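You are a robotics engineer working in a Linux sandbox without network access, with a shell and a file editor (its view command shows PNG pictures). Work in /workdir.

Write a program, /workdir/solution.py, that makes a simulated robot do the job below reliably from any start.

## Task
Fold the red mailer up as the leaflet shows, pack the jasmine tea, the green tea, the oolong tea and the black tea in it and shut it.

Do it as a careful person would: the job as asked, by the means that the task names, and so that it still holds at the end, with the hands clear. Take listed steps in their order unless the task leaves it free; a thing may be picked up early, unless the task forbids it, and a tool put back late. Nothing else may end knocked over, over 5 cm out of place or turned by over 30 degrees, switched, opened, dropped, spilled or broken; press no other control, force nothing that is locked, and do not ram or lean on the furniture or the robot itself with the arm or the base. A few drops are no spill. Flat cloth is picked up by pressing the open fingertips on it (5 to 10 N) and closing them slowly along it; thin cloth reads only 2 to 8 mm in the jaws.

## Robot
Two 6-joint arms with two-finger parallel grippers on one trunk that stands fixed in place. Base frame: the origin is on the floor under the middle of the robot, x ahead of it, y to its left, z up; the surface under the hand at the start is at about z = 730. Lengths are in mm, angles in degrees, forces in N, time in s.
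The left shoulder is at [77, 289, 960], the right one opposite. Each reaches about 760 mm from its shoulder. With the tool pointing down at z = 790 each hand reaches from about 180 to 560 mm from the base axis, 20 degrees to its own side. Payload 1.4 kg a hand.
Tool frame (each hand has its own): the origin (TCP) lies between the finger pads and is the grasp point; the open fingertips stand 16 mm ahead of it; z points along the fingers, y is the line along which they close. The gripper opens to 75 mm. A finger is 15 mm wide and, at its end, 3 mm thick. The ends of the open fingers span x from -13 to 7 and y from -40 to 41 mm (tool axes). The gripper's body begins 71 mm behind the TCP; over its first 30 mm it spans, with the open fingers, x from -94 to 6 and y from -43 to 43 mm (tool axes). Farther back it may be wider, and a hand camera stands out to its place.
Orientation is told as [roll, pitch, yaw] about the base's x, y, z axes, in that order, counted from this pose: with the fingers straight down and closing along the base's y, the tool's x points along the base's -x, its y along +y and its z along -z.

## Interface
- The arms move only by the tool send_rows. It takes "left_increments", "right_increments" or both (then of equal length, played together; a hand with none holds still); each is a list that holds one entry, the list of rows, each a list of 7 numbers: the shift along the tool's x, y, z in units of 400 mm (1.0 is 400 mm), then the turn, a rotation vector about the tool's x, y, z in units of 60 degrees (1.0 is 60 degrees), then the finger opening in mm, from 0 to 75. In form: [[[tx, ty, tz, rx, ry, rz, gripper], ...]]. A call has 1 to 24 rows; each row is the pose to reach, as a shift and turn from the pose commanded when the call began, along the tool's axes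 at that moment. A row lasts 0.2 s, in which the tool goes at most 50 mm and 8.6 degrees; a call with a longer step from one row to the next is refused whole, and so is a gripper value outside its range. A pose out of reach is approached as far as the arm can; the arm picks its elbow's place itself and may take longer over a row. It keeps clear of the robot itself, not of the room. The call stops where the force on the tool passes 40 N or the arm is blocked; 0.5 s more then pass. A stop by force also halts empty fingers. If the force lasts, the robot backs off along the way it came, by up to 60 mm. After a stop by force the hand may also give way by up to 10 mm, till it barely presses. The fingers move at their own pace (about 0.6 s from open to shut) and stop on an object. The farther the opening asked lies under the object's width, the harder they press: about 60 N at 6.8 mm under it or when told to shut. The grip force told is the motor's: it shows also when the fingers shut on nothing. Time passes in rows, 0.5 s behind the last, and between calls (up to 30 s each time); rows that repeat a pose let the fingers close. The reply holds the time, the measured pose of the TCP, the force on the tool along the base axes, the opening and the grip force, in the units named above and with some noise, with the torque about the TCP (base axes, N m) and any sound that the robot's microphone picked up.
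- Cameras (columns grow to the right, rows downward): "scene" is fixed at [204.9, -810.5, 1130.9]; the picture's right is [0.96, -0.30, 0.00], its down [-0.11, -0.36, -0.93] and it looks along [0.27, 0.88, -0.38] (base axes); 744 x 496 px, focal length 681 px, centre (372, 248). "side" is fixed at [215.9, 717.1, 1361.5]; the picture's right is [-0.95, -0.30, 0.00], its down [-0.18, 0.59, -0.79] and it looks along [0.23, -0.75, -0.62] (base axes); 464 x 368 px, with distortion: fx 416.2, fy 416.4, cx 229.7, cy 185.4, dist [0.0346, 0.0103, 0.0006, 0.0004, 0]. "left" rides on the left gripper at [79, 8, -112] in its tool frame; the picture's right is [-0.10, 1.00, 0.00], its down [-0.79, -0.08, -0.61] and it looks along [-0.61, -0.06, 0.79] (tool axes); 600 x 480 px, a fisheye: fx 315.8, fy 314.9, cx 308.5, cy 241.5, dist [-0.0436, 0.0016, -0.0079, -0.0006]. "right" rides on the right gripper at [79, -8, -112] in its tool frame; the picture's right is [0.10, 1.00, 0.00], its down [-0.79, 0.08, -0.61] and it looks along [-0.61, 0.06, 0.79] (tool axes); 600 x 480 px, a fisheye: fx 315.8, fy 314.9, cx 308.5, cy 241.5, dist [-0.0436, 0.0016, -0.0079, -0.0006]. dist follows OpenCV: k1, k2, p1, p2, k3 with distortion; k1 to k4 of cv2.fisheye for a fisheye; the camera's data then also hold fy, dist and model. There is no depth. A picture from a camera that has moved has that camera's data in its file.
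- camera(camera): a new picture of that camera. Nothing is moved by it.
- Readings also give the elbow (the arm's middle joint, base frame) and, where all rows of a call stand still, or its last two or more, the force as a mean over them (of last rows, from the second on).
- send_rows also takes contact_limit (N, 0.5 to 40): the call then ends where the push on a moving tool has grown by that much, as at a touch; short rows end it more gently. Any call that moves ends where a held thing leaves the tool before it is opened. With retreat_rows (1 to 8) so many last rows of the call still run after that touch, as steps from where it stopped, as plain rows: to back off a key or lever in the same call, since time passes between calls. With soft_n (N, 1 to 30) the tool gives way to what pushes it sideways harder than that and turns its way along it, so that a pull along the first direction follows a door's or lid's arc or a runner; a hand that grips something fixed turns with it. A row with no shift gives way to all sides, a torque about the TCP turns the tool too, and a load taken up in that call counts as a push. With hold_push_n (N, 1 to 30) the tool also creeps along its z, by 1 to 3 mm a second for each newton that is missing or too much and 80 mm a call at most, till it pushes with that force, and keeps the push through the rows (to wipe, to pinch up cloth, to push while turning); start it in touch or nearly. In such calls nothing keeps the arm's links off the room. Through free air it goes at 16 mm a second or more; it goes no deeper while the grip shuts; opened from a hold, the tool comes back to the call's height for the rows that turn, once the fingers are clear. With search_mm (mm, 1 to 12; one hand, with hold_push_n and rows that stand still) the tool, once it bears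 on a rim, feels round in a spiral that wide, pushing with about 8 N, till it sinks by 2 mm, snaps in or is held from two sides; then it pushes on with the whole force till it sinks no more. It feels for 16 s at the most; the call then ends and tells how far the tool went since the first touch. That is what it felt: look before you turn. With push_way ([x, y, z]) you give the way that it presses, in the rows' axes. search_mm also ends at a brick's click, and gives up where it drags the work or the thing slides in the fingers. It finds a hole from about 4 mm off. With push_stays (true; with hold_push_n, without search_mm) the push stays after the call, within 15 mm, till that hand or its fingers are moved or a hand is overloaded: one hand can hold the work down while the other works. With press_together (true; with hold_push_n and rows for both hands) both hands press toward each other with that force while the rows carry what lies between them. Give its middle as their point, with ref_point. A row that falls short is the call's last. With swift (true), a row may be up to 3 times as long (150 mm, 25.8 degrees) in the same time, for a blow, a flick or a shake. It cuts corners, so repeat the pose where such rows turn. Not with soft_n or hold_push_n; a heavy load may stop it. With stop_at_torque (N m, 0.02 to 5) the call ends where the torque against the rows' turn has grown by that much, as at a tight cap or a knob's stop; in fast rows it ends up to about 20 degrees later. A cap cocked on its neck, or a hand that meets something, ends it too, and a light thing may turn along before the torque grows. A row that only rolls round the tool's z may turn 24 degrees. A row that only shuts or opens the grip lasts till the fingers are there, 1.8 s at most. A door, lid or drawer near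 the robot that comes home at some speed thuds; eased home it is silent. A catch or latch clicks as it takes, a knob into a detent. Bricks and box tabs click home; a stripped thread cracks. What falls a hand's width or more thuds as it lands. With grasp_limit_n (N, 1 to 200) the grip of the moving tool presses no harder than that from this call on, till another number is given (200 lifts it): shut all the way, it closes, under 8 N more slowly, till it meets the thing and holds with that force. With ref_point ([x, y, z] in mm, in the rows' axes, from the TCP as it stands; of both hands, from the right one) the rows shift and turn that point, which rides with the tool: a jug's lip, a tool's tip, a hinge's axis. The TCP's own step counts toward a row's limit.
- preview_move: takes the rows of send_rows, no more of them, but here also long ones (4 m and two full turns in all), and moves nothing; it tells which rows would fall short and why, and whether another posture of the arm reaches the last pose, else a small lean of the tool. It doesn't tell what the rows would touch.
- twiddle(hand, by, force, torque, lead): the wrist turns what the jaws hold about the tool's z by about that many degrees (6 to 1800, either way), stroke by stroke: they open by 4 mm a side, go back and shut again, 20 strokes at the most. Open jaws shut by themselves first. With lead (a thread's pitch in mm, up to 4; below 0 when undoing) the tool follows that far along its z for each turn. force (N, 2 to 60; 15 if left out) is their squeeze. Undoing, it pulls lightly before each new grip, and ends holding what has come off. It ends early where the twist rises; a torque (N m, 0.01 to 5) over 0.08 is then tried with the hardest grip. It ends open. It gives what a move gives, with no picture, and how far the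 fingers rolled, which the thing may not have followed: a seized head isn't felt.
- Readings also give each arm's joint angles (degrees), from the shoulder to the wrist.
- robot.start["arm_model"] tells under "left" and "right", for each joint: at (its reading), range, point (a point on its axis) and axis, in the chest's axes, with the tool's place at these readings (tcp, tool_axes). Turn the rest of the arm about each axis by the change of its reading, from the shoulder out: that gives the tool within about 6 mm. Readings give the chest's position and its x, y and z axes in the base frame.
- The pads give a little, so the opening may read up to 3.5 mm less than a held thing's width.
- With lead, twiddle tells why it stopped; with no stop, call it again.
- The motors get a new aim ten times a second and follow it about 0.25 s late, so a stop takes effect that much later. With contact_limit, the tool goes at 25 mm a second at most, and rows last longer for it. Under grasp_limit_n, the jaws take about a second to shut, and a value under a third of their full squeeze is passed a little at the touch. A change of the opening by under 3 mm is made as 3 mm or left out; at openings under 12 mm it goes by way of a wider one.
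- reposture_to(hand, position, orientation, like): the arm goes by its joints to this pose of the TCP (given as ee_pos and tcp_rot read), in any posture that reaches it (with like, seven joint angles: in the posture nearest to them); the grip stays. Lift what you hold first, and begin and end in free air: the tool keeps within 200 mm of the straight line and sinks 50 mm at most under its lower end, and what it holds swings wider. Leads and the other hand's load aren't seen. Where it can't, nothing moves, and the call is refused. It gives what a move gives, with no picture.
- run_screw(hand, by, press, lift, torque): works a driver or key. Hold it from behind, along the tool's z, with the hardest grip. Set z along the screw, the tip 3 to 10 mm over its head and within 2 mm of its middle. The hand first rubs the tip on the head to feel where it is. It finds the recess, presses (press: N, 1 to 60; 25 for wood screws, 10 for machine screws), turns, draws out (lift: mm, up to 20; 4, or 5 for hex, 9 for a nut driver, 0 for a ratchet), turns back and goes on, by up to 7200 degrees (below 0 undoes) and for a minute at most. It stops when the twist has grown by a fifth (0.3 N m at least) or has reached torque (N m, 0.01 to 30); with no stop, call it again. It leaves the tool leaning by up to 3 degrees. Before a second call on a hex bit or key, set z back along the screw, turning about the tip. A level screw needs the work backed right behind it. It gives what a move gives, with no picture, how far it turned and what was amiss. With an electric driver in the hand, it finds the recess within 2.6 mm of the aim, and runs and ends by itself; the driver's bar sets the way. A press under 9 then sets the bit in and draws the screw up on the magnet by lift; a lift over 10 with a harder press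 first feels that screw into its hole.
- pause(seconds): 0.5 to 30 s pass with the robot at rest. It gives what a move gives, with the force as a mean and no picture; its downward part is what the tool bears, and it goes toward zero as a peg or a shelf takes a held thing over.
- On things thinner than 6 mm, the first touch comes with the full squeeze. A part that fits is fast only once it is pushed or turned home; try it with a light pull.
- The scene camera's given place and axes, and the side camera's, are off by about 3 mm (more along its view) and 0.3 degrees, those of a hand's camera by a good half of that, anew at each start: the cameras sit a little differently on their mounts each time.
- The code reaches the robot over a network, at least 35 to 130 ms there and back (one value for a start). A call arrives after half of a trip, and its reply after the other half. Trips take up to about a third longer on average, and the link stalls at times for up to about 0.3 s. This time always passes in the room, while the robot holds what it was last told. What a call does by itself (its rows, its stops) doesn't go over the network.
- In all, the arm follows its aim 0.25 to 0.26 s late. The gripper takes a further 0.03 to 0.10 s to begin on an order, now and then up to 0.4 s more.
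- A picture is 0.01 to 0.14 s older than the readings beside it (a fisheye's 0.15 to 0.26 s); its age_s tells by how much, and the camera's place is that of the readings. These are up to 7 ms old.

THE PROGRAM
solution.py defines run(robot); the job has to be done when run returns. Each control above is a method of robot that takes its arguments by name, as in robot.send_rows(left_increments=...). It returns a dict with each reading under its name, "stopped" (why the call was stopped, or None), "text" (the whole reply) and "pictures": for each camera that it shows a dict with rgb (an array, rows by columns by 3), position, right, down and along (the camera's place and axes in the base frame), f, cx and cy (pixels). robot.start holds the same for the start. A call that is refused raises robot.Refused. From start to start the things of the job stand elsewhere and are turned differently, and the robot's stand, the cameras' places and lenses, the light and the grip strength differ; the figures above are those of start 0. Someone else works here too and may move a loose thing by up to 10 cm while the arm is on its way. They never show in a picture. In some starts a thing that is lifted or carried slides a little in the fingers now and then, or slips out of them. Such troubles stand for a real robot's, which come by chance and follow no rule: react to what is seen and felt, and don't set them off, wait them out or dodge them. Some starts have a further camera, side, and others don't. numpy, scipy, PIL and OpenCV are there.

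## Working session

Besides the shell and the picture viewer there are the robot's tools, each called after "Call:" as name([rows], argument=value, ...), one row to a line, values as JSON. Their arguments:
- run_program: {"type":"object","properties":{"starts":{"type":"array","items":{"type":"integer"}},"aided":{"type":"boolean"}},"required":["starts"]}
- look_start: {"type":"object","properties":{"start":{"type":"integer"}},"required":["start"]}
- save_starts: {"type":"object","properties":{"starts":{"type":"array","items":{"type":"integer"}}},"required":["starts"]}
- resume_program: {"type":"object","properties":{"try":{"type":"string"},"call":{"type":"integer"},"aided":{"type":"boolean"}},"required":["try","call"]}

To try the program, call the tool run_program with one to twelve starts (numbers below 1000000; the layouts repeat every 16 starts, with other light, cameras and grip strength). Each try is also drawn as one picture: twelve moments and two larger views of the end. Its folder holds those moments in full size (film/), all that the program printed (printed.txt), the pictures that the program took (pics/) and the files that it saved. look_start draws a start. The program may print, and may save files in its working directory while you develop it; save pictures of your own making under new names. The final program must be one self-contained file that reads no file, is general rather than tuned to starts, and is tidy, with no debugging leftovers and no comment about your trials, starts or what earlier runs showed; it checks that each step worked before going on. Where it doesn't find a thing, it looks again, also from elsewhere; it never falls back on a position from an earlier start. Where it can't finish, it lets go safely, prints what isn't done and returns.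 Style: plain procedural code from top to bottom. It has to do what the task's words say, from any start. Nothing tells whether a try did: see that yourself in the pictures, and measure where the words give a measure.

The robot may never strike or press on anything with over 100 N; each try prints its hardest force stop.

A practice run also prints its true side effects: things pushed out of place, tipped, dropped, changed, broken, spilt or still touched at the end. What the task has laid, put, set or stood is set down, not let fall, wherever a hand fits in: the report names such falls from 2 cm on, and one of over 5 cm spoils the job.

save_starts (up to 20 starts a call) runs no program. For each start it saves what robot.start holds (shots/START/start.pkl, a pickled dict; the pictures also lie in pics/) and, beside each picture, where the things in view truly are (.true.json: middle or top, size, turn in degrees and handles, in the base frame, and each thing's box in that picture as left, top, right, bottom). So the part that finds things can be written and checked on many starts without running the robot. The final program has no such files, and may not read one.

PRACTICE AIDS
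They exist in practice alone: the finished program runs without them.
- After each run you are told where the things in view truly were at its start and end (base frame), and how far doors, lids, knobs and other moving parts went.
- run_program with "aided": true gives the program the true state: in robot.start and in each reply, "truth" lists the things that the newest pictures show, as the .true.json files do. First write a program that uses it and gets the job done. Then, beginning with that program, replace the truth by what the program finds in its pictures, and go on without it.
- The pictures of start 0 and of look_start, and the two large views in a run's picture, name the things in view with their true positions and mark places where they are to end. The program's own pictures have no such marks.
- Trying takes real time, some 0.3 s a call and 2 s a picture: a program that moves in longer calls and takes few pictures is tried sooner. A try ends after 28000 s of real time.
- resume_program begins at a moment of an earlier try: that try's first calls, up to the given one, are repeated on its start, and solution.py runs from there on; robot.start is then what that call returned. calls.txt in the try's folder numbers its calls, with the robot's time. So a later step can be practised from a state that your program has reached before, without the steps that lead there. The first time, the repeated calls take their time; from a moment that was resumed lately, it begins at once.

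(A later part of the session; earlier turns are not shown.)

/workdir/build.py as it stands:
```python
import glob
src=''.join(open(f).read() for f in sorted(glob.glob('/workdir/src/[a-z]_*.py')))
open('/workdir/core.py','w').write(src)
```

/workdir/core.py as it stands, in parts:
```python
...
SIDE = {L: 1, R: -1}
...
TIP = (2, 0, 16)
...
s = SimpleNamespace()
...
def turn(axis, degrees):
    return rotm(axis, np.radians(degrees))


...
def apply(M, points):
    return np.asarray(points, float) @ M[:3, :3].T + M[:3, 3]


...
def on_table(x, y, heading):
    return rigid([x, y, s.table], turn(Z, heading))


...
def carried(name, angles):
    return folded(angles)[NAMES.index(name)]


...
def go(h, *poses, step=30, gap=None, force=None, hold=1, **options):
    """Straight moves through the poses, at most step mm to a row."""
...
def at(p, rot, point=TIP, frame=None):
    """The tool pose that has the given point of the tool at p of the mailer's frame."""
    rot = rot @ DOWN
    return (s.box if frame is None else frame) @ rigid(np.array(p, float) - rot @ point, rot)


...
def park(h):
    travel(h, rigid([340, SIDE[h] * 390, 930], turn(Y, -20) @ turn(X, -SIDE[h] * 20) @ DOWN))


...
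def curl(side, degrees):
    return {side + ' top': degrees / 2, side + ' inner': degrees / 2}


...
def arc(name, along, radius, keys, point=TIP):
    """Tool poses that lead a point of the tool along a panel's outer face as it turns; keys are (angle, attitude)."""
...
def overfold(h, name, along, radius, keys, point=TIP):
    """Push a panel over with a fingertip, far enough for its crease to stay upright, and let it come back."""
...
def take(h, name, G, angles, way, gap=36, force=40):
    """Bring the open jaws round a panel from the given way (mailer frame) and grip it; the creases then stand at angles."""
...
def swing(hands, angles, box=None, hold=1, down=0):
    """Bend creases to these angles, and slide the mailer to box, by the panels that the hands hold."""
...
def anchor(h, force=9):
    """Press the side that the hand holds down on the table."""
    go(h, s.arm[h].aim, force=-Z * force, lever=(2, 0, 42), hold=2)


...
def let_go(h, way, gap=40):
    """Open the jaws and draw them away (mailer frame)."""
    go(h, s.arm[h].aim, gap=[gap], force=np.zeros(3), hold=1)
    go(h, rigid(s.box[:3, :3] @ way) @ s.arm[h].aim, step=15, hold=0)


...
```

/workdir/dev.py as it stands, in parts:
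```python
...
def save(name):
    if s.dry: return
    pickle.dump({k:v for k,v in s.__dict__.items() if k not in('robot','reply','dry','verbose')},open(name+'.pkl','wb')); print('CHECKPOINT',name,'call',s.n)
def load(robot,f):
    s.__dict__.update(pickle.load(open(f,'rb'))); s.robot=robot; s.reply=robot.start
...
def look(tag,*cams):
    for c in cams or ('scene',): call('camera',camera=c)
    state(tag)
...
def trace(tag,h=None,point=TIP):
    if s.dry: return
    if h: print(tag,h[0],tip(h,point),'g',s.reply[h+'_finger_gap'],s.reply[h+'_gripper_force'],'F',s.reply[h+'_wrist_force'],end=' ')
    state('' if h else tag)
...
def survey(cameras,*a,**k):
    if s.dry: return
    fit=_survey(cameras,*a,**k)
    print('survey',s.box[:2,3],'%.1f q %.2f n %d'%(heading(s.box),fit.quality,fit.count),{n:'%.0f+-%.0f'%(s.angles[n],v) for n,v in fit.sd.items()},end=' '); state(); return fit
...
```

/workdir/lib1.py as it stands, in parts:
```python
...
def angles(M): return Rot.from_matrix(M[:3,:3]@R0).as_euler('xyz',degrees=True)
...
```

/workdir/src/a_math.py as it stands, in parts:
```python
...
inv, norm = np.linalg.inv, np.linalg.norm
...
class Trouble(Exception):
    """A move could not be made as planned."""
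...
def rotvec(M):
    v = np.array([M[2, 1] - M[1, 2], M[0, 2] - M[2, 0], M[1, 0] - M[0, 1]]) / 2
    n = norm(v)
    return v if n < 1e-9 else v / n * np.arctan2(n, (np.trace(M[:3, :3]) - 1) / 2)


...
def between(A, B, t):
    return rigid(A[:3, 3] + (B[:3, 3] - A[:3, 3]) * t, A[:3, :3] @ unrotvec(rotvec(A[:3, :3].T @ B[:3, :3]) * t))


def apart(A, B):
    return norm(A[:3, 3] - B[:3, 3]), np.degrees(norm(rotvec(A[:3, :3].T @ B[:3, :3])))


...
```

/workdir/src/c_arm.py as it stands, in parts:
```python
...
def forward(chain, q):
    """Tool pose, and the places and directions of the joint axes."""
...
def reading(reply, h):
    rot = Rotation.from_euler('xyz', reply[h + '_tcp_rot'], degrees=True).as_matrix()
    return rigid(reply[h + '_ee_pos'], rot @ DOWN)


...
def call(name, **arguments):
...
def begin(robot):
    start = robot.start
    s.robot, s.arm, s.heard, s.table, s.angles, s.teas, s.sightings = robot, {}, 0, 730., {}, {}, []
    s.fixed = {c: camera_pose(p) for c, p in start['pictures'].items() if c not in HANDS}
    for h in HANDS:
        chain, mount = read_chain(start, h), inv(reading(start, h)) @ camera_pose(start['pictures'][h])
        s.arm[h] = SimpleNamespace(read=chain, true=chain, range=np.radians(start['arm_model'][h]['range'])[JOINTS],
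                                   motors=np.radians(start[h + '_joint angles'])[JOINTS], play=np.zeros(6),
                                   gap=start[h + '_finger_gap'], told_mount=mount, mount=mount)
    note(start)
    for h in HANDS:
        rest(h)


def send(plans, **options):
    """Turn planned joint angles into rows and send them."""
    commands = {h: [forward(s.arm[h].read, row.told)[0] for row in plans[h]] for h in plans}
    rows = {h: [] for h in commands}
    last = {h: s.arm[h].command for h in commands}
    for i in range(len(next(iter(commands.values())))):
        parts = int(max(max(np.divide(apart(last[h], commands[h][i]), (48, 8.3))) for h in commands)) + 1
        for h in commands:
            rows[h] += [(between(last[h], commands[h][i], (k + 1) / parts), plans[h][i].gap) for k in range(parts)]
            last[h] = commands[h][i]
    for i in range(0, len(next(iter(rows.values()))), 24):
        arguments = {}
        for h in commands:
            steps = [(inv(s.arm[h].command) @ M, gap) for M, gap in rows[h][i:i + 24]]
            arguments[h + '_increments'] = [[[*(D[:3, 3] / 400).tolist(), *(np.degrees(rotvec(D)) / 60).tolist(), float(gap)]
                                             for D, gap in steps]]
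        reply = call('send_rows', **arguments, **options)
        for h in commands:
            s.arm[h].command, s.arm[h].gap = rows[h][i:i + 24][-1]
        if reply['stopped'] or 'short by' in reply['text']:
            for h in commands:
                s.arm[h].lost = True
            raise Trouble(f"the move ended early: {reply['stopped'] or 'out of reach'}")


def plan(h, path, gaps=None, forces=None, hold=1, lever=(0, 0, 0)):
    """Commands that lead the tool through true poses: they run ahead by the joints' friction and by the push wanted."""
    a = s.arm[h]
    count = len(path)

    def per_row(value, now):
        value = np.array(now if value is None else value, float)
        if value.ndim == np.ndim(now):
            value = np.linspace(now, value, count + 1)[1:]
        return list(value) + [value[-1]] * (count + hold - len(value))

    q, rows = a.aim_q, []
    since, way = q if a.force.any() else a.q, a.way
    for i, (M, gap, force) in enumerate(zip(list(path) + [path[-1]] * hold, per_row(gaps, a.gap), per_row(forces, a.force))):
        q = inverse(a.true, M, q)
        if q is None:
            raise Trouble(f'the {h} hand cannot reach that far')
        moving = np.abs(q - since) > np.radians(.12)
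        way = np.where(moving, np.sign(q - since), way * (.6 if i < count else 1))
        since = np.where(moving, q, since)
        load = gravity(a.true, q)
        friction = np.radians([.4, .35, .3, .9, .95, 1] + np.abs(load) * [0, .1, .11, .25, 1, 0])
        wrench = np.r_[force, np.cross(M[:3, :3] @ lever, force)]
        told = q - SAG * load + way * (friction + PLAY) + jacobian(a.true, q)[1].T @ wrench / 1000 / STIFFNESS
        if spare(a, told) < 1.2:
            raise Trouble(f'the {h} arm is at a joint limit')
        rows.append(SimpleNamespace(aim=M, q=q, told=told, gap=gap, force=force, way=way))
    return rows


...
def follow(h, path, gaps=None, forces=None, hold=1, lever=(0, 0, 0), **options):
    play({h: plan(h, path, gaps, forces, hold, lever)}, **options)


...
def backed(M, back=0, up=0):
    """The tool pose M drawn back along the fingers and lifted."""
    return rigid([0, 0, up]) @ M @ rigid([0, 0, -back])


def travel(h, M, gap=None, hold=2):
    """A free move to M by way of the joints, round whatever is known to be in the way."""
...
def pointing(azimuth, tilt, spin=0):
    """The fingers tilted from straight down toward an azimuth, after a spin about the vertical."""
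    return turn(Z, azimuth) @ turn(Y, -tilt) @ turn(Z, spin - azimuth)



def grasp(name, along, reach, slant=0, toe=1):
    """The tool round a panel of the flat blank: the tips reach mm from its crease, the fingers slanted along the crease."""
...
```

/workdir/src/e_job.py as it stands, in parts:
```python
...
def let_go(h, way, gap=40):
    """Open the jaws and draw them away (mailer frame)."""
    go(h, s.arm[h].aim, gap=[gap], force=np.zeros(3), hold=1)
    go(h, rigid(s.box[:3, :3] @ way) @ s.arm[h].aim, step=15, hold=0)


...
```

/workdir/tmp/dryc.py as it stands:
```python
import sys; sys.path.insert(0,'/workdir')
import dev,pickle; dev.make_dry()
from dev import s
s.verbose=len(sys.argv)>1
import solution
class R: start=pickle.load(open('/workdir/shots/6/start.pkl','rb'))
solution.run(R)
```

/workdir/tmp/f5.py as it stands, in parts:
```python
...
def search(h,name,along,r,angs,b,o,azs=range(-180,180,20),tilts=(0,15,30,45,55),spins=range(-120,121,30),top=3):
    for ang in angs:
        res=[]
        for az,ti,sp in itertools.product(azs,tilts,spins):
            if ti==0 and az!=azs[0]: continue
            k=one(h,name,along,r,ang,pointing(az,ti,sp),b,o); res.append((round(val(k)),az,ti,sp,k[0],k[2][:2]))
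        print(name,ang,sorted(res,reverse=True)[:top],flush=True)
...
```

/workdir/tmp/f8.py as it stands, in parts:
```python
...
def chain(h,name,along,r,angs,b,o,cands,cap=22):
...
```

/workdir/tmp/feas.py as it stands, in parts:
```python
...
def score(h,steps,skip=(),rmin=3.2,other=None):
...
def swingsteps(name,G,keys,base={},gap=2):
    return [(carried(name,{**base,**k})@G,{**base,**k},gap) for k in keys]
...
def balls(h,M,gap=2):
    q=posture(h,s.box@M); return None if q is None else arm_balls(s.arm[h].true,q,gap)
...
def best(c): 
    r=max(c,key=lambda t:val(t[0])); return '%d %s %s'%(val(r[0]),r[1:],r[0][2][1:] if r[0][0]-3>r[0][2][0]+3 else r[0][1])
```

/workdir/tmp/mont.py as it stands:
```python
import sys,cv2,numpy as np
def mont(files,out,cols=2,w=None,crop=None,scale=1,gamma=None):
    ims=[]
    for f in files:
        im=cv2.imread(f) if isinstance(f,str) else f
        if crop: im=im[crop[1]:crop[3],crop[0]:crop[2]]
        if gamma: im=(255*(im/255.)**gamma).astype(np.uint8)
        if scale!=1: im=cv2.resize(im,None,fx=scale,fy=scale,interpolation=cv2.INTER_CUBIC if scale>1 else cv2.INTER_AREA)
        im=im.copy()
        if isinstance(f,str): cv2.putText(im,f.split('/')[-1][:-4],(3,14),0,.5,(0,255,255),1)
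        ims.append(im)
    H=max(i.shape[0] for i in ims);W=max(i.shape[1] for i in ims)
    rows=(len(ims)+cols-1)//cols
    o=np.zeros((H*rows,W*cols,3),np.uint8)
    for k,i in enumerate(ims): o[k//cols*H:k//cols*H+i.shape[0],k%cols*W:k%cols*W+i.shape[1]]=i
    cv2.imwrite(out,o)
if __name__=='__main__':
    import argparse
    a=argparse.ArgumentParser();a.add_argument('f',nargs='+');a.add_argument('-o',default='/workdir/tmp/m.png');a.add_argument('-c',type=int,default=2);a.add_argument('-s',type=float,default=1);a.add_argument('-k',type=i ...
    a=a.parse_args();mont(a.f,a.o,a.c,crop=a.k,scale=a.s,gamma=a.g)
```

```bash
cd /workdir
cat > tmp/g1.py <<'E'
from f8 import *
base={'left inner':52,'right inner':58,'front':73,'back':49,'right wing':15,'right front ear':76,'right back ear':74}
GL=carried('left inner',base)@grasp('left inner',0,27,25,1)
s.box=on_table(397,12,-21); o=balls(L,GL)
print(chain(R,'back',-75,48,(38,65,92),base,o,cands),flush=True)
print(chain(R,'front',-60,45,(45,70,92),base,o,cands),flush=True)
for slant in (0,12,25,35):
  for along in (-25,0):
    G=grasp('right inner',along,30,slant)
    print(slant,along,score(R,swingsteps('right inner',G,[{'right outer':o_,'right inner':i} for o_,i in ((0,58),(30,50),(60,40),(88,35))],{**base,'back':64}),('right inner',),other=o))
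E
cd tmp; time python g1.py
```

```text
[(38, (150, 45, -30), -102), (65, (150, 45, -30), -5), (92, (150, 45, -60), 10)]
[(45, (0, 45, 120), -19), (70, (0, 30, 90), 21), (92, (0, 30, 90), 23)]
0 -25 (-18.3, (3, 4), (14.4, 'plat', 0))
0 0 (-99, (3, None), (14.0, 'right wing', 2))
12 -25 (-7.4, (3, 4), (-11.6, 'plat', 0))
12 0 (-10.2, (3, 4), (11.4, 'plat', 0))
25 -25 (1.5, (3, 4), (-28.7, 'plat', 0))
25 0 (1.4, (3, 4), (-5.3, 'plat', 0))
35 -25 (6.1, (0, 3), (-30.0, 'plat', 0))
35 0 (8.9, (3, 4), (-13.1, 'plat', 0))
real	0m2.461s
user	0m2.431s
sys	0m0.133s
```

```bash
cd /workdir; cat > tmp/g1.py <<'E'
from f8 import *
base={'left inner':52,'right inner':58,'front':73,'back':49,'right wing':15,'right front ear':76,'right back ear':74}
GL=carried('left inner',base)@grasp('left inner',0,27,25,1)
def pinch(phi,psi,tilt,ro,pitch,u,gap=None):
    A={'right outer':phi,**curl('right',psi)}
    p=apply(carried('right outer',A),[u,-92-ro,-1])
    rot=turn(X,tilt)@turn(Y,-pitch)
    return (at(p,rot,(2,-gap/2,16),I),{**base,'back':64,**A},gap)
for pose in ((385,-70,-8),(400,-90,0),(375,-50,-5),(400,-60,10),(380,-100,-10),(360,-70,0)):
  s.box=on_table(*pose); o=balls(L,GL); print(pose,score(L,[(GL,base,2)],('left inner',)))
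  print(chain(R,'back',-75,48,(44,65,92),base,o,cands),flush=True)
  print(best([(score(R,swingsteps('right inner',grasp('right inner',along,30,slant),[{'right outer':o_,'right inner':i} for o_,i in ((0,58),(30,50),(60,40),(88,35))],{**base,'back':64}),('right inner',),other=o),slant,along) for slant in (0,12,25,35) for along in (-25,0,20)]))
  for pitch in (0,15,30):
    print(pitch,score(R,[pinch(40,58,45,45,pitch,-10,50),pinch(85,70,45,45,pitch,-10,48),pinch(90,120,20,40,pitch,-10,40),pinch(90,180,0,25,pitch,-10,8)],('right inner','right outer','right top','right front ear','right back ear'),other=o))
E
cd tmp; time python g1.py
```

```text
(385, -70, -8) (46.5, (0, 3), (29.2, 'tab', 0))
[(44, (120, 45, -90), -102), (65, (120, 45, -90), -5), (92, (120, 45, -90), 5)]
28 (25, 20) (0, 3)
0 (43.3, (0, 5), (-1.7, 'right wing', 2))
15 (33.3, (0, 3), (21.7, 'right inner', 0))
30 (17.3, (0, 3), (13.8, 'plat', 0))
(400, -90, 0) (40.4, (0, 3), (29.2, 'tab', 0))
[(44, (120, 45, -90), -102), (65, (120, 45, -90), -5), (92, (120, 45, -90), 5)]
37 (25, 0) ('tab', 0)
0 (43.0, (1, 5), (-1.7, 'right wing', 2))
15 (43.1, (0, 5), (21.7, 'right inner', 0))
30 (29.8, (1, 3), (15.1, 'right inner', 0))
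(375, -50, -5) (39.0, (0, 3), (29.2, 'tab', 0))
[(44, (120, 45, -90), -102), (65, (120, 45, -90), -5), (92, (120, 45, -90), 5)]
28 (25, 20) (0, 3)
0 (43.4, (0, 5), (-1.7, 'right wing', 2))
15 (33.8, (0, 3), (21.7, 'right inner', 0))
30 (17.8, (0, 3), (11.4, 'plat', 0))
(400, -60, 10) (26.7, (0, 3), (29.2, 'tab', 0))
[(44, (120, 45, -120), -102), (65, (120, 45, -120), -12), (92, (120, 15, 0), -1)]
37 (25, -25) ('tab', 0)
0 (39.5, (0, 4), (-1.7, 'right wing', 2))
15 (42.1, (0, 5), (21.7, 'right inner', 0))
30 (40.3, (1, 3), (15.1, 'right inner', 0))
(380, -100, -10) (49.7, (0, 3), (29.2, 'tab', 0))
[(44, (120, 45, -90), -102), (65, (120, 45, -90), -5), (92, (120, 45, -90), 5)]
26 (25, 20) (0, 3)
0 (43.1, (0, 5), (-1.7, 'right wing', 2))
15 (31.3, (1, 3), (21.7, 'right inner', 0))
30 (15.1, (0, 3), (3.9, 'plat', 0))
(360, -70, 0) (29.5, (0, 3), (27.3, 'plat', 0))
[(44, (120, 45, -90), -102), (65, (120, 45, -90), -5), (92, (120, 45, -90), 5)]
33 (25, 20) (0, 3)
0 (43.0, (0, 5), (-1.7, 'right wing', 2))
15 (36.7, (1, 3), (21.7, 'right inner', 0))
30 (19.8, (1, 3), (10.1, 'plat', 0))
real	0m6.352s
user	0m6.438s
sys	0m0.080s
```

```bash
cd /workdir; cat > solution.py <<'E'
import sys; sys.path.insert(0,'/workdir')
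from dev import *
@guarded
def run(robot):
    load(robot,'/workdir/runs/057_start6/c9.pkl')
    park(R)
    swing([L],{},on_table(395,-80,-5)); anchor(L); survey(('scene',))
    A=pointing(0,30,90)
    keys=[(48,A),(92,A),(60,A)]
    first=arc('front',-50,45,keys)[0][0]
    travel(R,backed(first,15,15),0); go(R,first,step=10)
    overfold(R,'front',-50,45,keys)
    go(R,backed(s.arm[R].aim,30,30),force=np.zeros(3)); s.angles['front']=70
    survey(('scene',R),bent={'front':8})
    take(R,'right wing',grasp('right wing',178,25,-25),{},(0,-45,0))
    swing([R],{'back':95,'right wing':5}); look('top',R)
    swing([R],{'back':70,'right wing':15})
    let_go(R,(10,-50,30),36); s.angles['back']=62
    survey(('scene',R),bent={'back':8})
    save('c10')
E
python tmp/dryc.py v
```

```text
    run:6 park:765 right marg 30 [-28.   6. 111.  57.  65. -30.] {}
    run:7 swing:894 left marg 45 [ 16.  35. 129. -18.  63.  27.] {}
    run:7 anchor:902 left marg 44 [ 16.  35. 129. -18.  63.  27.] {}
    run:47 run:11 right marg 35 [ 58.  16. 138.  13. 117. -31.] {}
    run:47 run:11 right marg 36 [ 57.  22. 138.   5. 117. -32.] {}
    run:12 overfold:853 right marg 37 [ 51.  22. 135.   7. 115. -38.] {}
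    run:12 overfold:855 right marg 37 [ 55.  21. 137.   7. 116. -34.] {}
    run:47 run:13 right marg 40 [ 58.  10. 135.  22. 117. -31.] {}
    run:15 take:874 right marg 3 [-10.  65.  49.  84.  32. -65.] {}
    run:15 take:875 right marg 6 [ -4.  61.  59.  69.  31. -54.] {}
    run:15 take:877 right marg 20 [ -4.  61.  59.  69.  31. -54.] {}
    run:15 take:878 right marg 20 [ -4.  61.  59.  69.  31. -54.] {}
    run:16 swing:894 right marg 23 [ -5.  21. 127.  16.  27. -79.] {}
top
    run:17 swing:894 right marg 27 [ -4.  34. 103.  32.  30. -57.] {}
    run:18 let_go:918 right marg 29 [ -4.  34. 103.  32.  30. -57.] {}
    run:18 let_go:919 right marg 26 [-11.  36.  90.  55.  30. -72.] {}
```

Call:
resume_program(try="057_start6", call=189, aided=true)

```text
start 6: the program ran to its end; ended at 349 s after 23 calls; force stops 0; side effects: present left inner is still touched; picture: runs/058_start6/film.png
truly, at the start (base frame, mm): red mailer middle [377.0, -31.0, 731.0], turned -88.0 degrees; jasmine tea middle [469.0, 258.0, 740.0], turned -90.0 degrees; red mailer inside top [381.0, -31.0, 732.0], turned -88.0 degrees; green tea middle [577.0, -320.0, 740.0], turned -141.0 degrees; oolong tea middle [625.0, 261.0, 740.0], turned 128.0 degrees; black tea middle [279.0, -320.0, 740.0], turned -158.0 degrees; red mailer right outer wall middle [381.0, -153.0, 731.0], turned to -0.0 degrees (shut 90.0, open 0.0); red mailer right wall top middle [382.0, -185.0, 731.0], turned to 0.0 degrees (shut 90.0, open 0.0); red mailer right front ear middle [296.0, -148.0, 731.0], turned to -0.0 degrees (shut 90.0, open 0.0); red mailer right inner wall middle [383.0, -216.0, 731.0], turned to 0.0 degrees (shut 90.0, open 0.0); red mailer left front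 ear middle [289.0, 80.0, 731.0], turned to -0.0 degrees (shut 90.0, open 0.0); red mailer right back ear middle [464.0, -142.0, 731.0], turned to 0.0 degrees (shut 90.0, open 0.0); red mailer front wall middle [291.0, -34.0, 731.0], turned to 0.0 degrees (shut 90.0, open 0.0); red mailer left outer wall middle [373.0, 90.0, 731.0], turned to -0.0 degrees (shut 90.0, open 0.0); red mailer left wall top middle [371.0, 122.0, 731.0], turned to 0.0 degrees (shut 90.0, open 0.0); red mailer back wall middle [462.0, -28.0, 731.0], turned to -0.0 degrees (shut 90.0, open 0.0)
truly, at the end (base frame, mm): red mailer middle [390.0, -82.0, 731.0], turned -96.0 degrees; jasmine tea middle [469.0, 258.0, 740.0], turned -90.0 degrees; red mailer inside top [394.0, -82.0, 733.0], turned -96.0 degrees; green tea middle [577.0, -320.0, 740.0], turned -141.0 degrees; oolong tea middle [625.0, 261.0, 740.0], turned 128.0 degrees; black tea middle [279.0, -320.0, 740.0], turned -158.0 degrees; red mailer left inner wall middle [408.0, 91.0, 754.0], turned to 52.2 degrees (shut 90.0, open 0.0); red mailer left wall top middle [406.0, 71.0, 731.0], turned to -0.8 degrees (shut 90.0, open 0.0); red mailer left outer wall middle [403.0, 39.0, 731.0], turned to -0.4 degrees (shut 90.0, open 0.0); red mailer right lid wing middle [473.0, -195.0, 839.0], turned to 14.9 degrees (shut 90.0, open 0.0); red mailer left front ear middle [338.0, 38.0, 758.0], turned to -0.6 degrees (shut 90.0, open 0.0); red mailer left back ear middle [469.0, 24.0, 757.0], turned to -0.4 degrees (shut 90.0, open 0.0); red mailer right back ear middle [424.0, -182.0, 766.0], turned to 73.9 degrees (shut 90.0, open 0.0); red mailer left lid wing middle [500.0, 10.0, 838.0], turned to 0.6 degrees (shut 90.0, open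 0.0); red mailer right inner wall middle [371.0, -252.0, 756.0], turned to 58.0 degrees (shut 90.0, open 0.0); red mailer tuck flap middle [519.0, -96.0, 911.0], turned to 0.3 degrees (shut 90.0, open 0.0)
truly, parts that move: red mailer right outer wall turns from 90 (shut) to 0 (open) degrees: -0 at the start, -0 to 0.5 on the way, 0.3 at the end; red mailer right wall top turns from 90 (shut) to 0 (open) degrees: 0 at the start, 0 to 0.6 on the way, 0.6 at the end; red mailer right front ear turns from 90 (shut) to 0 (open) degrees: -0 at the start, -1 to 147.2 on the way, 76.1 at the end; red mailer right inner wall turns from 90 (shut) to 0 (open) degrees: 0 at the start, 0 to 58.1 on the way, 58 at the end; red mailer left front ear turns from 90 (shut) to 0 (open) degrees: -0 at the start, -0.9 to -0 on the way, -0.6 at the end; red mailer right back ear turns from 90 (shut) to 0 (open) degrees: 0 at the start, -1.3 to 142.8 on the way, 73.9 at the end; red mailer front wall turns from 90 (shut) to 0 (open) degrees: 0 at the start, 0 to 89.5 on the way, 73.1 at the end; red mailer left outer wall turns from 90 (shut) to 0 (open) degrees: -0 at the start, -2.8 to -0 on the way, -0.4 at the end
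swung l [  1.  172.   24.6] g 1.7 34.9 F [4.8, 0.1, -2.6]  T 389 -81 -7  rfe~76 ri=58 rbe~74 front=56 back=49 rw~15 li=52
survey [393.4 -79.5] -5.6 q 0.91 n 102 {}  T 389 -82 -6  rfe~76 ri=58 rbe~74 front=56 back=49 rw~15 li=52
over r [-57.1 -52.5  44.8] g 0.0 21.5 F [-5.2, -4.6, 1.6]  T 390 -82 -6  rfe=76 ri~58 rbe=74 front=90 back~49 rw~15 li=52
survey [393.9 -81.8] -5.8 q 0.95 n 267 {'front': '74+-0'}  T 390 -82 -6  rfe=76 ri=58 rbe~74 front=73 back~49 rw~15 li=52
take r [ 127.9 -104.4   94.5] g 35.0 0.1 F [10.3, -3.6, -1.9]  T 390 -82 -6  rfe~76 ri~58 rbe=74 front~73 back=49 rw=15 li=52
took r [ 126.9 -105.6   95.7] g 1.7 35.1 F [-2.0, 0.5, -1.3]  T 391 -82 -6  rfe~76 ri~58 rbe=74 front~73 back=50 rw=16 li=53
swung r [  42.2 -106.6  119.9] g 1.7 35.5 F [6.4, -1.1, -2.4]  T 389 -82 -6  rfe=76 ri=58 rbe=74 front~73 lo=-3 back~50 rw=5 lid=6 li=55
top T 389 -82 -6  rfe=76 ri=58 rbe=74 front~73 lo=-3 back~50 rw=5 lid=6 li=55
swung r [  85.9 -105.5  115. ] g 1.7 34.3 F [-6.3, 1.6, 0.4]  T 390 -82 -6  rfe~76 ri=58 rbe=74 front~73 back~50 rw=15 lid=1 li=53
survey [393.4 -83.9] -6.1 q 0.89 n 310 {'back': '65+-0'}  T 390 -82 -6  rfe~76 ri=58 rbe=74 front~73 back~50 rw=15 lid~1 li=52
CHECKPOINT c10 call 212
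```

```bash
cd /workdir
cat > solution.py <<'E'
import sys; sys.path.insert(0,'/workdir')
from dev import *
def rollpose(side,outer,psi,tilt,gap,u=-8,pitch=15,r=35):
    g=SIDE[side]
    C=carried(side+' inner',{side+' outer':outer,side+' top':max(0,psi-90),side+' inner':min(psi,90)})
    return at(apply(C,[u,g*(156.3+r),-1]),turn(X,-g*tilt)@turn(Y,-pitch),(2,-g*gap/2,16))
@guarded
def run(robot):
    load(robot,'/workdir/runs/058_start6/c10.pkl')
    take(R,'right inner',grasp('right inner',10,30,25),{},(-17,-19,31),30)
    for o,i in ((30,50),(60,40),(95,35)): swing([R],{'right outer':o,'right inner':i})
    look('up',R,'scene')
    swing([R],{'right outer':50,'right inner':50})
    let_go(R,(-17,-5,45),30)
    s.angles.update({'right outer':45,'right inner':50,'right front ear':80,'right back ear':80})
    first=rollpose(R,38,45,45,56)
    travel(R,backed(first,20,0),56)
    survey(('scene',R),bent={'right outer':8,'right inner':8,'front':4,'back':4})
    save('c11')
    go(R,first,rollpose(R,65,55,45,56),rollpose(R,90,65,45,52),step=10,gap=52); trace('a',R); look('a',R)
    go(R,rollpose(R,90,90,31,46),step=8,gap=46); trace('b',R); look('b',R)
    go(R,rollpose(R,90,115,17,39),rollpose(R,90,135,6,32),step=8,gap=32); trace('c',R); look('c',R,'scene')
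    save('c12')
    go(R,rollpose(R,90,165,0,16),step=6,gap=16); trace('d',R); look('d',R)
    go(R,rollpose(R,90,180,0,8),gap=[0],hold=4,grasp_limit_n=20); trace('e',R); look('e',R,L,'scene')
    save('c13')
E
python tmp/dryc.py v
```

```text
    run:10 take:874 right marg 32 [-12.  10. 142.   4.  62.   7.] {}
    run:10 take:875 right marg 32 [ -8.  23. 141. -10.  64.  12.] {}
    run:10 take:877 right marg 34 [ -8.  23. 141. -10.  64.  12.] {}
    run:10 take:878 right marg 34 [ -8.  23. 141. -10.  64.  12.] {}
    run:11 swing:894 right marg 35 [ 15.  14. 132.  12. 100.  19.] {}
    run:11 swing:894 right marg 46 [ 30.  23. 115.  33. 121.  28.] {}
    run:11 swing:894 right marg 11 [ 44.  55.  75.  75. 142.  49.] {}
up
    run:13 swing:894 right marg 20 [ 29.  23. 117.  30. 121.  27.] {}
    run:14 let_go:918 right marg 58 [ 29.  23. 117.  30. 121.  27.] {}
    run:14 let_go:919 right marg 48 [ 29.  14. 117.  40. 121.  28.] {}
    run:47 run:17 right marg 29 [-18.  24. 131.  18.  45.  -2.] {}
    run:47 run:20 right marg 38 [  2.  24. 137.  -6.  51.  24.] {}
a
    run:47 run:21 right marg 40 [  9.  21. 133.   3.  67.  25.] {'mailer': -8}
b
    run:47 run:22 right marg 44 [ 22.  25. 123.  18.  93.  28.] {'mailer': -11}
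c
    run:47 run:24 right marg 55 [ 24.  28. 121.  20.  98.  29.] {}
d
    run:47 run:25 right marg 53 [ 23.  28. 121.  19.  98.  28.] {}
e
```

Call:
resume_program(try="058_start6", call=212, aided=true)

```text
start 6: the program ran to its end; ended at 382 s after 23 calls; force stops 0; side effects: present right side is still touched; present right inner is still touched; present left inner is still touched; picture: runs/059_start6/film.png
truly, at the start (base frame, mm): red mailer middle [377.0, -31.0, 731.0], turned -88.0 degrees; jasmine tea middle [469.0, 258.0, 740.0], turned -90.0 degrees; red mailer inside top [381.0, -31.0, 732.0], turned -88.0 degrees; green tea middle [577.0, -320.0, 740.0], turned -141.0 degrees; oolong tea middle [625.0, 261.0, 740.0], turned 128.0 degrees; black tea middle [279.0, -320.0, 740.0], turned -158.0 degrees; red mailer right outer wall middle [381.0, -153.0, 731.0], turned to -0.0 degrees (shut 90.0, open 0.0); red mailer right wall top middle [382.0, -185.0, 731.0], turned to 0.0 degrees (shut 90.0, open 0.0); red mailer right front ear middle [296.0, -148.0, 731.0], turned to -0.0 degrees (shut 90.0, open 0.0); red mailer right inner wall middle [383.0, -216.0, 731.0], turned to 0.0 degrees (shut 90.0, open 0.0); red mailer left front ear middle [289.0, 80.0, 731.0], turned to -0.0 degrees (shut 90.0, open 0.0); red mailer right back ear middle [464.0, -142.0, 731.0], turned to 0.0 degrees (shut 90.0, open 0.0); red mailer front wall middle [291.0, -34.0, 731.0], turned to 0.0 degrees (shut 90.0, open 0.0); red mailer left outer wall middle [373.0, 90.0, 731.0], turned to -0.0 degrees (shut 90.0, open 0.0); red mailer left wall top middle [371.0, 122.0, 731.0], turned to 0.0 degrees (shut 90.0, open 0.0); red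 mailer back wall middle [462.0, -28.0, 731.0], turned to -0.0 degrees (shut 90.0, open 0.0)
truly, at the end (base frame, mm): red mailer middle [391.0, -82.0, 731.0], turned -96.0 degrees; jasmine tea middle [469.0, 258.0, 740.0], turned -90.0 degrees; red mailer inside top [395.0, -82.0, 732.0], turned -96.0 degrees; green tea middle [577.0, -320.0, 740.0], turned -141.0 degrees; oolong tea middle [625.0, 261.0, 740.0], turned 128.0 degrees; black tea middle [279.0, -320.0, 740.0], turned -158.0 degrees; red mailer left inner wall middle [408.0, 91.0, 754.0], turned to 52.5 degrees (shut 90.0, open 0.0); red mailer right wall top middle [381.0, -171.0, 793.0], turned to 7.4 degrees (shut 90.0, open 0.0); red mailer right inner wall middle [384.0, -146.0, 781.0], turned to 109.9 degrees (shut 90.0, open 0.0); red mailer right outer wall middle [381.0, -173.0, 761.0], turned to 91.8 degrees (shut 90.0, open 0.0); red mailer right front ear middle [338.0, -164.0, 766.0], turned to 94.0 degrees (shut 90.0, open 0.0); red mailer left wall top middle [406.0, 71.0, 731.0], turned to -1.0 degrees (shut 90.0, open 0.0); red mailer right back ear middle [429.0, -174.0, 767.0], turned to 93.3 degrees (shut 90.0, open 0.0); red mailer left outer wall middle [403.0, 39.0, 731.0], turned to 0.1 degrees (shut 90.0, open 0.0); red mailer left front ear middle [336.0, 38.0, 757.0], turned to -0.6 degrees (shut 90.0, open 0.0); red mailer front wall middle [324.0, -75.0, 758.0], turned to 68.4 degrees (shut 90.0, open 0.0)
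truly, parts that move: red mailer right outer wall turns from 90 (shut) to 0 (open) degrees: -0 at the start, -0 to 91.8 on the way, 91.8 at the end; red mailer right wall top turns from 90 (shut) to 0 (open) degrees: 0 at the start, 0 to 7.4 on the way, 7.4 at the end; red mailer right front ear turns from 90 (shut) to 0 (open) degrees: -0 at the start, -0 to 94.1 on the way, 94 at the end; red mailer right inner wall turns from 90 (shut) to 0 (open) degrees: 0 at the start, 0 to 109.9 on the way, 109.9 at the end; red mailer left front ear turns from 90 (shut) to 0 (open) degrees: -0 at the start, -0.6 to -0 on the way, -0.6 at the end; red mailer right back ear turns from 90 (shut) to 0 (open) degrees: 0 at the start, 0 to 93.4 on the way, 93.3 at the end; red mailer front wall turns from 90 (shut) to 0 (open) degrees: 0 at the start, 0 to 89.5 on the way, 68.4 at the end; red mailer left outer wall turns from 90 (shut) to 0 (open) degrees: -0 at the start, -2.8 to 2.1 on the way, 0.1 at the end
take r [   8.8 -171.    27.4] g 29.7 0.1 F [-5.1, -0.9, 2.9]  T 390 -82 -6  rfe=76 ri=58 rbe=74 front~73 back~50 rw~15 lid~1 li=52
took r [   9.1 -169.2   28.4] g 1.7 35.2 F [-3.7, 0.7, 0.5]  T 390 -82 -6  rfe=76 ri=59 rbe=74 front~73 back~50 rw~15 lid~1 li=52
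swung r [   9.  -150.6   62. ] g 1.7 36.0 F [-4.8, -3.6, -0.6]  T 390 -82 -6 5 ro=7 rt=3 rfe=76 ri=77 rbe=74 front~73 lo=2 back~50 rw~15 lid~1 li=54
swung r [   9.  -130.1   89.1] g 1.7 35.2 F [-3.9, -7.8, 0.1]  T 390 -80 -6 9 ro=14 rt=5 rfe=76 ri=87 rbe=74 front~73 lo=2 back~50 rw~15 lid~1 li=58
swung r [  9.1 -66.4  84.4] g 1.7 34.7 F [-3.7, -7.1, 1.5]  T 390 -82 -6  ro=88 rt=1 rfe=89 ri=52 rbe=88 front~73 lt=-1 back~50 rw~15 lid~1 li=52
up T 390 -82 -6  ro=88 rt=1 rfe=88 ri=52 rbe=88 front~73 lt=-1 back~50 rw~15 lid~1 li=52
swung r [  10.3 -122.2   78.5] g 1.7 35.5 F [3.5, 4.9, -1.0]  T 390 -82 -6  ro=46 rt=1 rfe=76 ri=62 rbe=74 front~73 back~50 rw=15 lid~1 li=52
survey [393.3 -80.9] -5.6 q 0.92 n 373 {'right outer': '42+-0', 'right inner': '52+-1', 'front': '71+-0', 'back': '62+-0'}  T 390 -82 -6  ro=42 rt=1 rfe=76 ri=62 rbe=74 front~73 back~50 rw~15 lid~1 li=52
CHECKPOINT c11 call 227
a r [ -8.8 -81.   62.1] g 51.0 0.7 F [-0.1, -3.3, 3.7]  T 390 -82 -6  ro=82 rt=3 rfe=86 ri=76 rbe=86 front~73 back~50 rw~15 lid~1 li=52
a T 390 -82 -6  ro=82 rt=3 rfe=86 ri=77 rbe=86 front~73 back~50 rw~15 lid~1 li=52
b r [ -9.3 -76.3  54.7] g 44.8 0.3 F [1.3, -0.4, -3.1]  T 390 -82 -6  ro=88 rt=4 rfe=89 ri=90 rbe=88 front~73 back~50 rw~15 lid~1 li=52
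b T 390 -82 -6  ro=88 rt=4 rfe=89 ri=90 rbe=88 front~73 back~50 rw~15 lid~1 li=52
  ! 232 stopped in row 6 (right hand): the held thing left the tool; the commanded pose is now the measured one
ERR the move ended early: stopped in row 6 (right hand): the held thing left the tool; the commanded pose is now the measured one [('run', 22), ('go', 448), ('follow', 438), ('play', 431), ('send', 388)]
end T 391 -82 -6  ro=92 rt=7 rfe=94 ri=110 rbe=93 front=68 back~50 rw~15 lid~1 li=52
```

```bash
cd /workdir; ls runs/059_start6/pics/*.png | tail -8; python tmp/mont.py $(ls runs/059_start6/pics/*.png | tail -5) -c 3 -s .8
```

```text
runs/059_start6/pics/269_scene.png
runs/059_start6/pics/274_scene.png
runs/059_start6/pics/275_right.png
runs/059_start6/pics/277_right.png
runs/059_start6/pics/279_right.png
runs/059_start6/pics/281_left.png
runs/059_start6/pics/282_right.png
runs/059_start6/pics/283_scene.png
```

View /workdir/tmp/m.png

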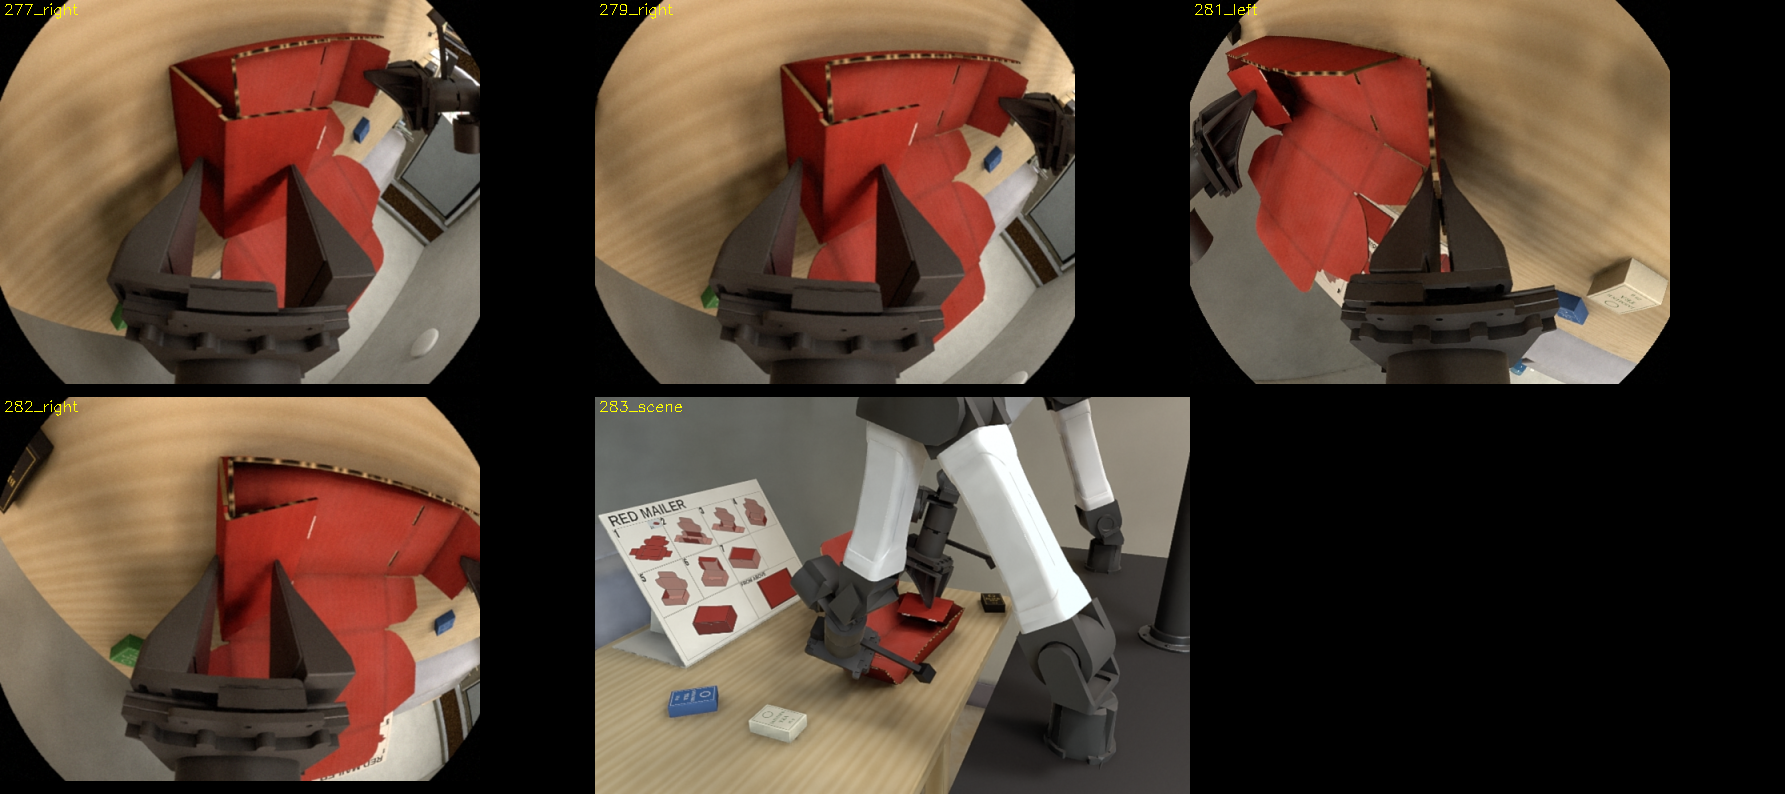

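```bash
cd /workdir; python - <<'E'
import re
p='src/c_arm.py'; t=open(p).read()
old=t[t.index("def send(plans"):t.index("def plan(h")]
new='''def send(plans, **options):
    """Turn planned joint angles into rows and send them."""
    poses = [{h: (forward(s.arm[h].read, row.told)[0], row.gap) for h, row in zip(plans, rows)} for rows in zip(*plans.values())]
    while poses:
        rows, last = [], {h: s.arm[h].command for h in plans}
        for i, pose in enumerate(poses):
            parts = int(max(max(np.divide(apart(last[h], pose[h][0]), (48, 8.3))) for h in plans)) + 1
            rows += [(i + (k + 1) // parts, {h: (between(last[h], M, (k + 1) / parts), gap) for h, (M, gap) in pose.items()})
                     for k in range(parts)]
            last = {h: pose[h][0] for h in plans}
        rows, arguments = rows[:24], {}
        for h in plans:
            steps = [(inv(s.arm[h].command) @ row[h][0], row[h][1]) for _, row in rows]
            arguments[h + '_increments'] = [[[*(D[:3, 3] / 400).tolist(), *(np.degrees(rotvec(D)) / 60).tolist(), float(gap)]
                                             for D, gap in steps]]
        reply = call('send_rows', **arguments, **options)
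        parted = re.search(r'stopped in row (\\d+).*left the tool', reply['text'])
        done, end = rows[min(int(parted[1]), len(rows)) - 1 if parted else -1]
        for h in plans:
            s.arm[h].command, s.arm[h].gap = reading(reply, h) if parted else end[h][0], end[h][1]
        if 'short by' in reply['text'] or reply['stopped'] and (not parted or any(s.arm[h].holds for h in plans)):
            for h in plans:
                s.arm[h].lost = True
            raise Trouble(f"the move ended early: {reply['stopped'] or 'out of reach'}")
        poses = poses[min(done, len(poses) - 1) if parted else done:]


'''
t=t.replace(old,new).replace("gap=start[h + '_finger_gap'], told_mount","gap=start[h + '_finger_gap'], holds=None, told_mount")
open(p,'w').write(t)
p='src/a_math.py'; t=open(p).read(); t="import re\n"+t; open(p,'w').write(t)
p='src/e_job.py'; t=open(p).read()
t=t.replace('''    """Open the jaws and draw them away (mailer frame)."""
''','''    """Open the jaws and draw them away (mailer frame)."""
    s.arm[h].holds = None
''');open(p,'w').write(t)
E
python build.py
cat > solution.py <<'E'
import sys; sys.path.insert(0,'/workdir')
from dev import *
def rollpose(side,outer,psi,tilt,gap,u=-8,pitch=15,r=35):
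    g=SIDE[side]
    C=carried(side+' inner',{side+' outer':outer,side+' top':max(0,psi-90),side+' inner':min(psi,90)})
    return at(apply(C,[u,g*(156.3+r),-1]),turn(X,-g*tilt)@turn(Y,-pitch),(2,-g*gap/2,16))
@guarded
def run(robot):
    load(robot,'/workdir/runs/059_start6/c11.pkl'); s.arm[R].holds=None
    first=rollpose(R,38,45,45,56)
    go(R,first,rollpose(R,65,55,45,56),rollpose(R,90,65,45,52),step=10,gap=52)
    go(R,rollpose(R,90,90,31,46),step=8,gap=46); trace('b',R); trace('l',L)
    go(R,rollpose(R,90,115,17,39),rollpose(R,90,135,6,32),step=8,gap=32); trace('c',R); trace('l',L); look('c',R,'scene')
    save('c12')
    go(R,rollpose(R,90,165,0,16),step=6,gap=16); trace('d',R); look('d',R)
    go(R,rollpose(R,90,180,0,8),gap=[0],hold=4,grasp_limit_n=20); trace('e',R); look('e',R,L,'scene')
    save('c13')
E
python tmp/dryc.py
```

```text
    run:47 run:11 right marg 38 [  2.  24. 137.  -5.  51.  24.] {'mailer': -8}
    run:47 run:12 right marg 41 [  9.  21. 133.   3.  67.  24.] {'mailer': -8}
    run:47 run:13 right marg 45 [ 22.  25. 122.  18.  93.  28.] {'mailer': -9}
c
d
e
```

Call:
resume_program(try="059_start6", call=227, aided=true)

```text
start 6: the program ran to its end; ended at 384 s after 11 calls; force stops 0; side effects: present right side is still touched; present right inner is still touched; present left inner is still touched; picture: runs/060_start6/film.png
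truly, at the start (base frame, mm): red mailer middle [377.0, -31.0, 731.0], turned -88.0 degrees; jasmine tea middle [469.0, 258.0, 740.0], turned -90.0 degrees; red mailer inside top [381.0, -31.0, 732.0], turned -88.0 degrees; green tea middle [577.0, -320.0, 740.0], turned -141.0 degrees; oolong tea middle [625.0, 261.0, 740.0], turned 128.0 degrees; black tea middle [279.0, -320.0, 740.0], turned -158.0 degrees; red mailer right outer wall middle [381.0, -153.0, 731.0], turned to -0.0 degrees (shut 90.0, open 0.0); red mailer right wall top middle [382.0, -185.0, 731.0], turned to 0.0 degrees (shut 90.0, open 0.0); red mailer right front ear middle [296.0, -148.0, 731.0], turned to -0.0 degrees (shut 90.0, open 0.0); red mailer right inner wall middle [383.0, -216.0, 731.0], turned to 0.0 degrees (shut 90.0, open 0.0); red mailer left front ear middle [289.0, 80.0, 731.0], turned to -0.0 degrees (shut 90.0, open 0.0); red mailer right back ear middle [464.0, -142.0, 731.0], turned to 0.0 degrees (shut 90.0, open 0.0); red mailer front wall middle [291.0, -34.0, 731.0], turned to 0.0 degrees (shut 90.0, open 0.0); red mailer left outer wall middle [373.0, 90.0, 731.0], turned to -0.0 degrees (shut 90.0, open 0.0); red mailer left wall top middle [371.0, 122.0, 731.0], turned to 0.0 degrees (shut 90.0, open 0.0); red mailer back wall middle [462.0, -28.0, 731.0], turned to -0.0 degrees (shut 90.0, open 0.0)
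truly, at the end (base frame, mm): red mailer middle [391.0, -82.0, 731.0], turned -96.0 degrees; jasmine tea middle [469.0, 258.0, 740.0], turned -90.0 degrees; red mailer inside top [395.0, -82.0, 732.0], turned -96.0 degrees; green tea middle [577.0, -320.0, 740.0], turned -141.0 degrees; oolong tea middle [625.0, 261.0, 740.0], turned 128.0 degrees; black tea middle [279.0, -320.0, 740.0], turned -158.0 degrees; red mailer left inner wall middle [408.0, 92.0, 754.0], turned to 52.4 degrees (shut 90.0, open 0.0); red mailer right wall top middle [382.0, -172.0, 793.0], turned to 12.5 degrees (shut 90.0, open 0.0); red mailer right inner wall middle [384.0, -148.0, 779.0], turned to 111.3 degrees (shut 90.0, open 0.0); red mailer right outer wall middle [381.0, -173.0, 761.0], turned to 91.0 degrees (shut 90.0, open 0.0); red mailer right front ear middle [339.0, -165.0, 766.0], turned to 92.1 degrees (shut 90.0, open 0.0); red mailer left wall top middle [406.0, 71.0, 731.0], turned to -1.0 degrees (shut 90.0, open 0.0); red mailer right back ear middle [429.0, -174.0, 767.0], turned to 91.8 degrees (shut 90.0, open 0.0); red mailer left outer wall middle [403.0, 39.0, 731.0], turned to 0.0 degrees (shut 90.0, open 0.0); red mailer left front ear middle [336.0, 38.0, 757.0], turned to -0.6 degrees (shut 90.0, open 0.0); red mailer front wall middle [324.0, -75.0, 758.0], turned to 68.8 degrees (shut 90.0, open 0.0)
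truly, parts that move: red mailer right outer wall turns from 90 (shut) to 0 (open) degrees: -0 at the start, -0 to 92.6 on the way, 91 at the end; red mailer right wall top turns from 90 (shut) to 0 (open) degrees: 0 at the start, 0 to 12.9 on the way, 12.5 at the end; red mailer right front ear turns from 90 (shut) to 0 (open) degrees: -0 at the start, -0 to 96.4 on the way, 92.1 at the end; red mailer right inner wall turns from 90 (shut) to 0 (open) degrees: 0 at the start, 0 to 112.5 on the way, 111.3 at the end; red mailer left front ear turns from 90 (shut) to 0 (open) degrees: -0 at the start, -0.6 to -0 on the way, -0.6 at the end; red mailer right back ear turns from 90 (shut) to 0 (open) degrees: 0 at the start, 0 to 95 on the way, 91.8 at the end; red mailer front wall turns from 90 (shut) to 0 (open) degrees: 0 at the start, 0 to 68.8 on the way, 68.8 at the end; red mailer left outer wall turns from 90 (shut) to 0 (open) degrees: -0 at the start, -0.4 to 2.1 on the way, 0 at the end
b r [ -9.1 -76.3  55.6] g 47.6 0.0 F [-0.5, -1.0, -3.3]  T 390 -82 -6  ro=87 rt=4 rfe=88 ri=89 rbe=88 front~73 back~50 rw~15 lid~1 li=52
l l [ -1.  173.9  22.6] g 1.7 35.2 F [2.6, 0.1, 5.7]  T 390 -82 -6  ro=87 rt=4 rfe=88 ri=89 rbe=88 front~73 back~50 rw~15 lid~1 li=52
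c r [ -8.8 -75.3  49.5] g 30.8 1.2 F [-5.7, -4.4, 9.0]  T 391 -82 -6  ro=93 rt=8 rfe=96 ri=107 rbe=95 front=68 back~50 rw~15 lid~1 li=52
l l [ -1.  173.9  22.6] g 1.7 35.5 F [1.7, -0.4, 5.2]  T 391 -82 -6  ro=93 rt=8 rfe=96 ri=107 rbe=95 front=68 back~50 rw~15 lid~1 li=52
c T 391 -82 -6  ro=92 rt=8 rfe=96 ri=108 rbe=95 front=68 back~50 rw~15 lid~1 li=52
CHECKPOINT c12 call 232
d r [ -8.6 -78.5  47.1] g 26.3 34.0 F [-6.2, -6.9, 15.7]  T 391 -82 -6  ro=91 rt=12 rfe=92 ri=112 rbe=91 front=68 back~50 rw~15 lid~1 li=52
d T 391 -82 -6  ro=91 rt=12 rfe=92 ri=112 rbe=91 front=68 back~50 rw~15 lid~1 li=52
e r [ -8.1 -79.   46.9] g 26.6 23.2 F [-3.0, 0.9, 22.7]  T 391 -82 -6  ro=91 rt=13 rfe=92 ri=111 rbe=92 front=69 back~50 rw~15 lid~1 li=52
e T 391 -82 -6  ro=91 rt=13 rfe=92 ri=111 rbe=92 front=69 back~50 rw~15 lid~1 li=52
CHECKPOINT c13 call 238
```

```bash
cd /workdir
cat > solution.py <<'E'
import sys; sys.path.insert(0,'/workdir')
from dev import *
@guarded
def run(robot):
    load(robot,'/workdir/runs/056_start6/c8.pkl'); s.angles['front']=73; s.arm[R].holds=None
    A=pointing(0,30,90); B=pointing(0,10,90)
    keys=[(62,A),(100,A),(143,B)]
    poses,forces=arc('front',-30,48,keys)
    travel(R,backed(poses[0],15,15),0); go(R,poses[0],step=10)
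    follow(R,poses,forces=forces,lever=TIP); trace('a',R)
    d=s.box[:3,:3]@[.3,0,-.95]
    for f,ang in ((10,146),(16,150),(22,155),(28,160)):
        go(R,arc('front',-30,48,[(140,B),(ang,B)])[0][-1],force=d*f,lever=TIP,hold=3); trace(f,R)
    look('top',R)
    go(R,poses[-1],force=forces[-1],lever=TIP)
    follow(R,poses[::-1][:-2],forces=np.zeros(3)); go(R,backed(s.arm[R].aim,30,20))
    look('end',R)
E
python tmp/dryc.py
```

```text
top
end
```

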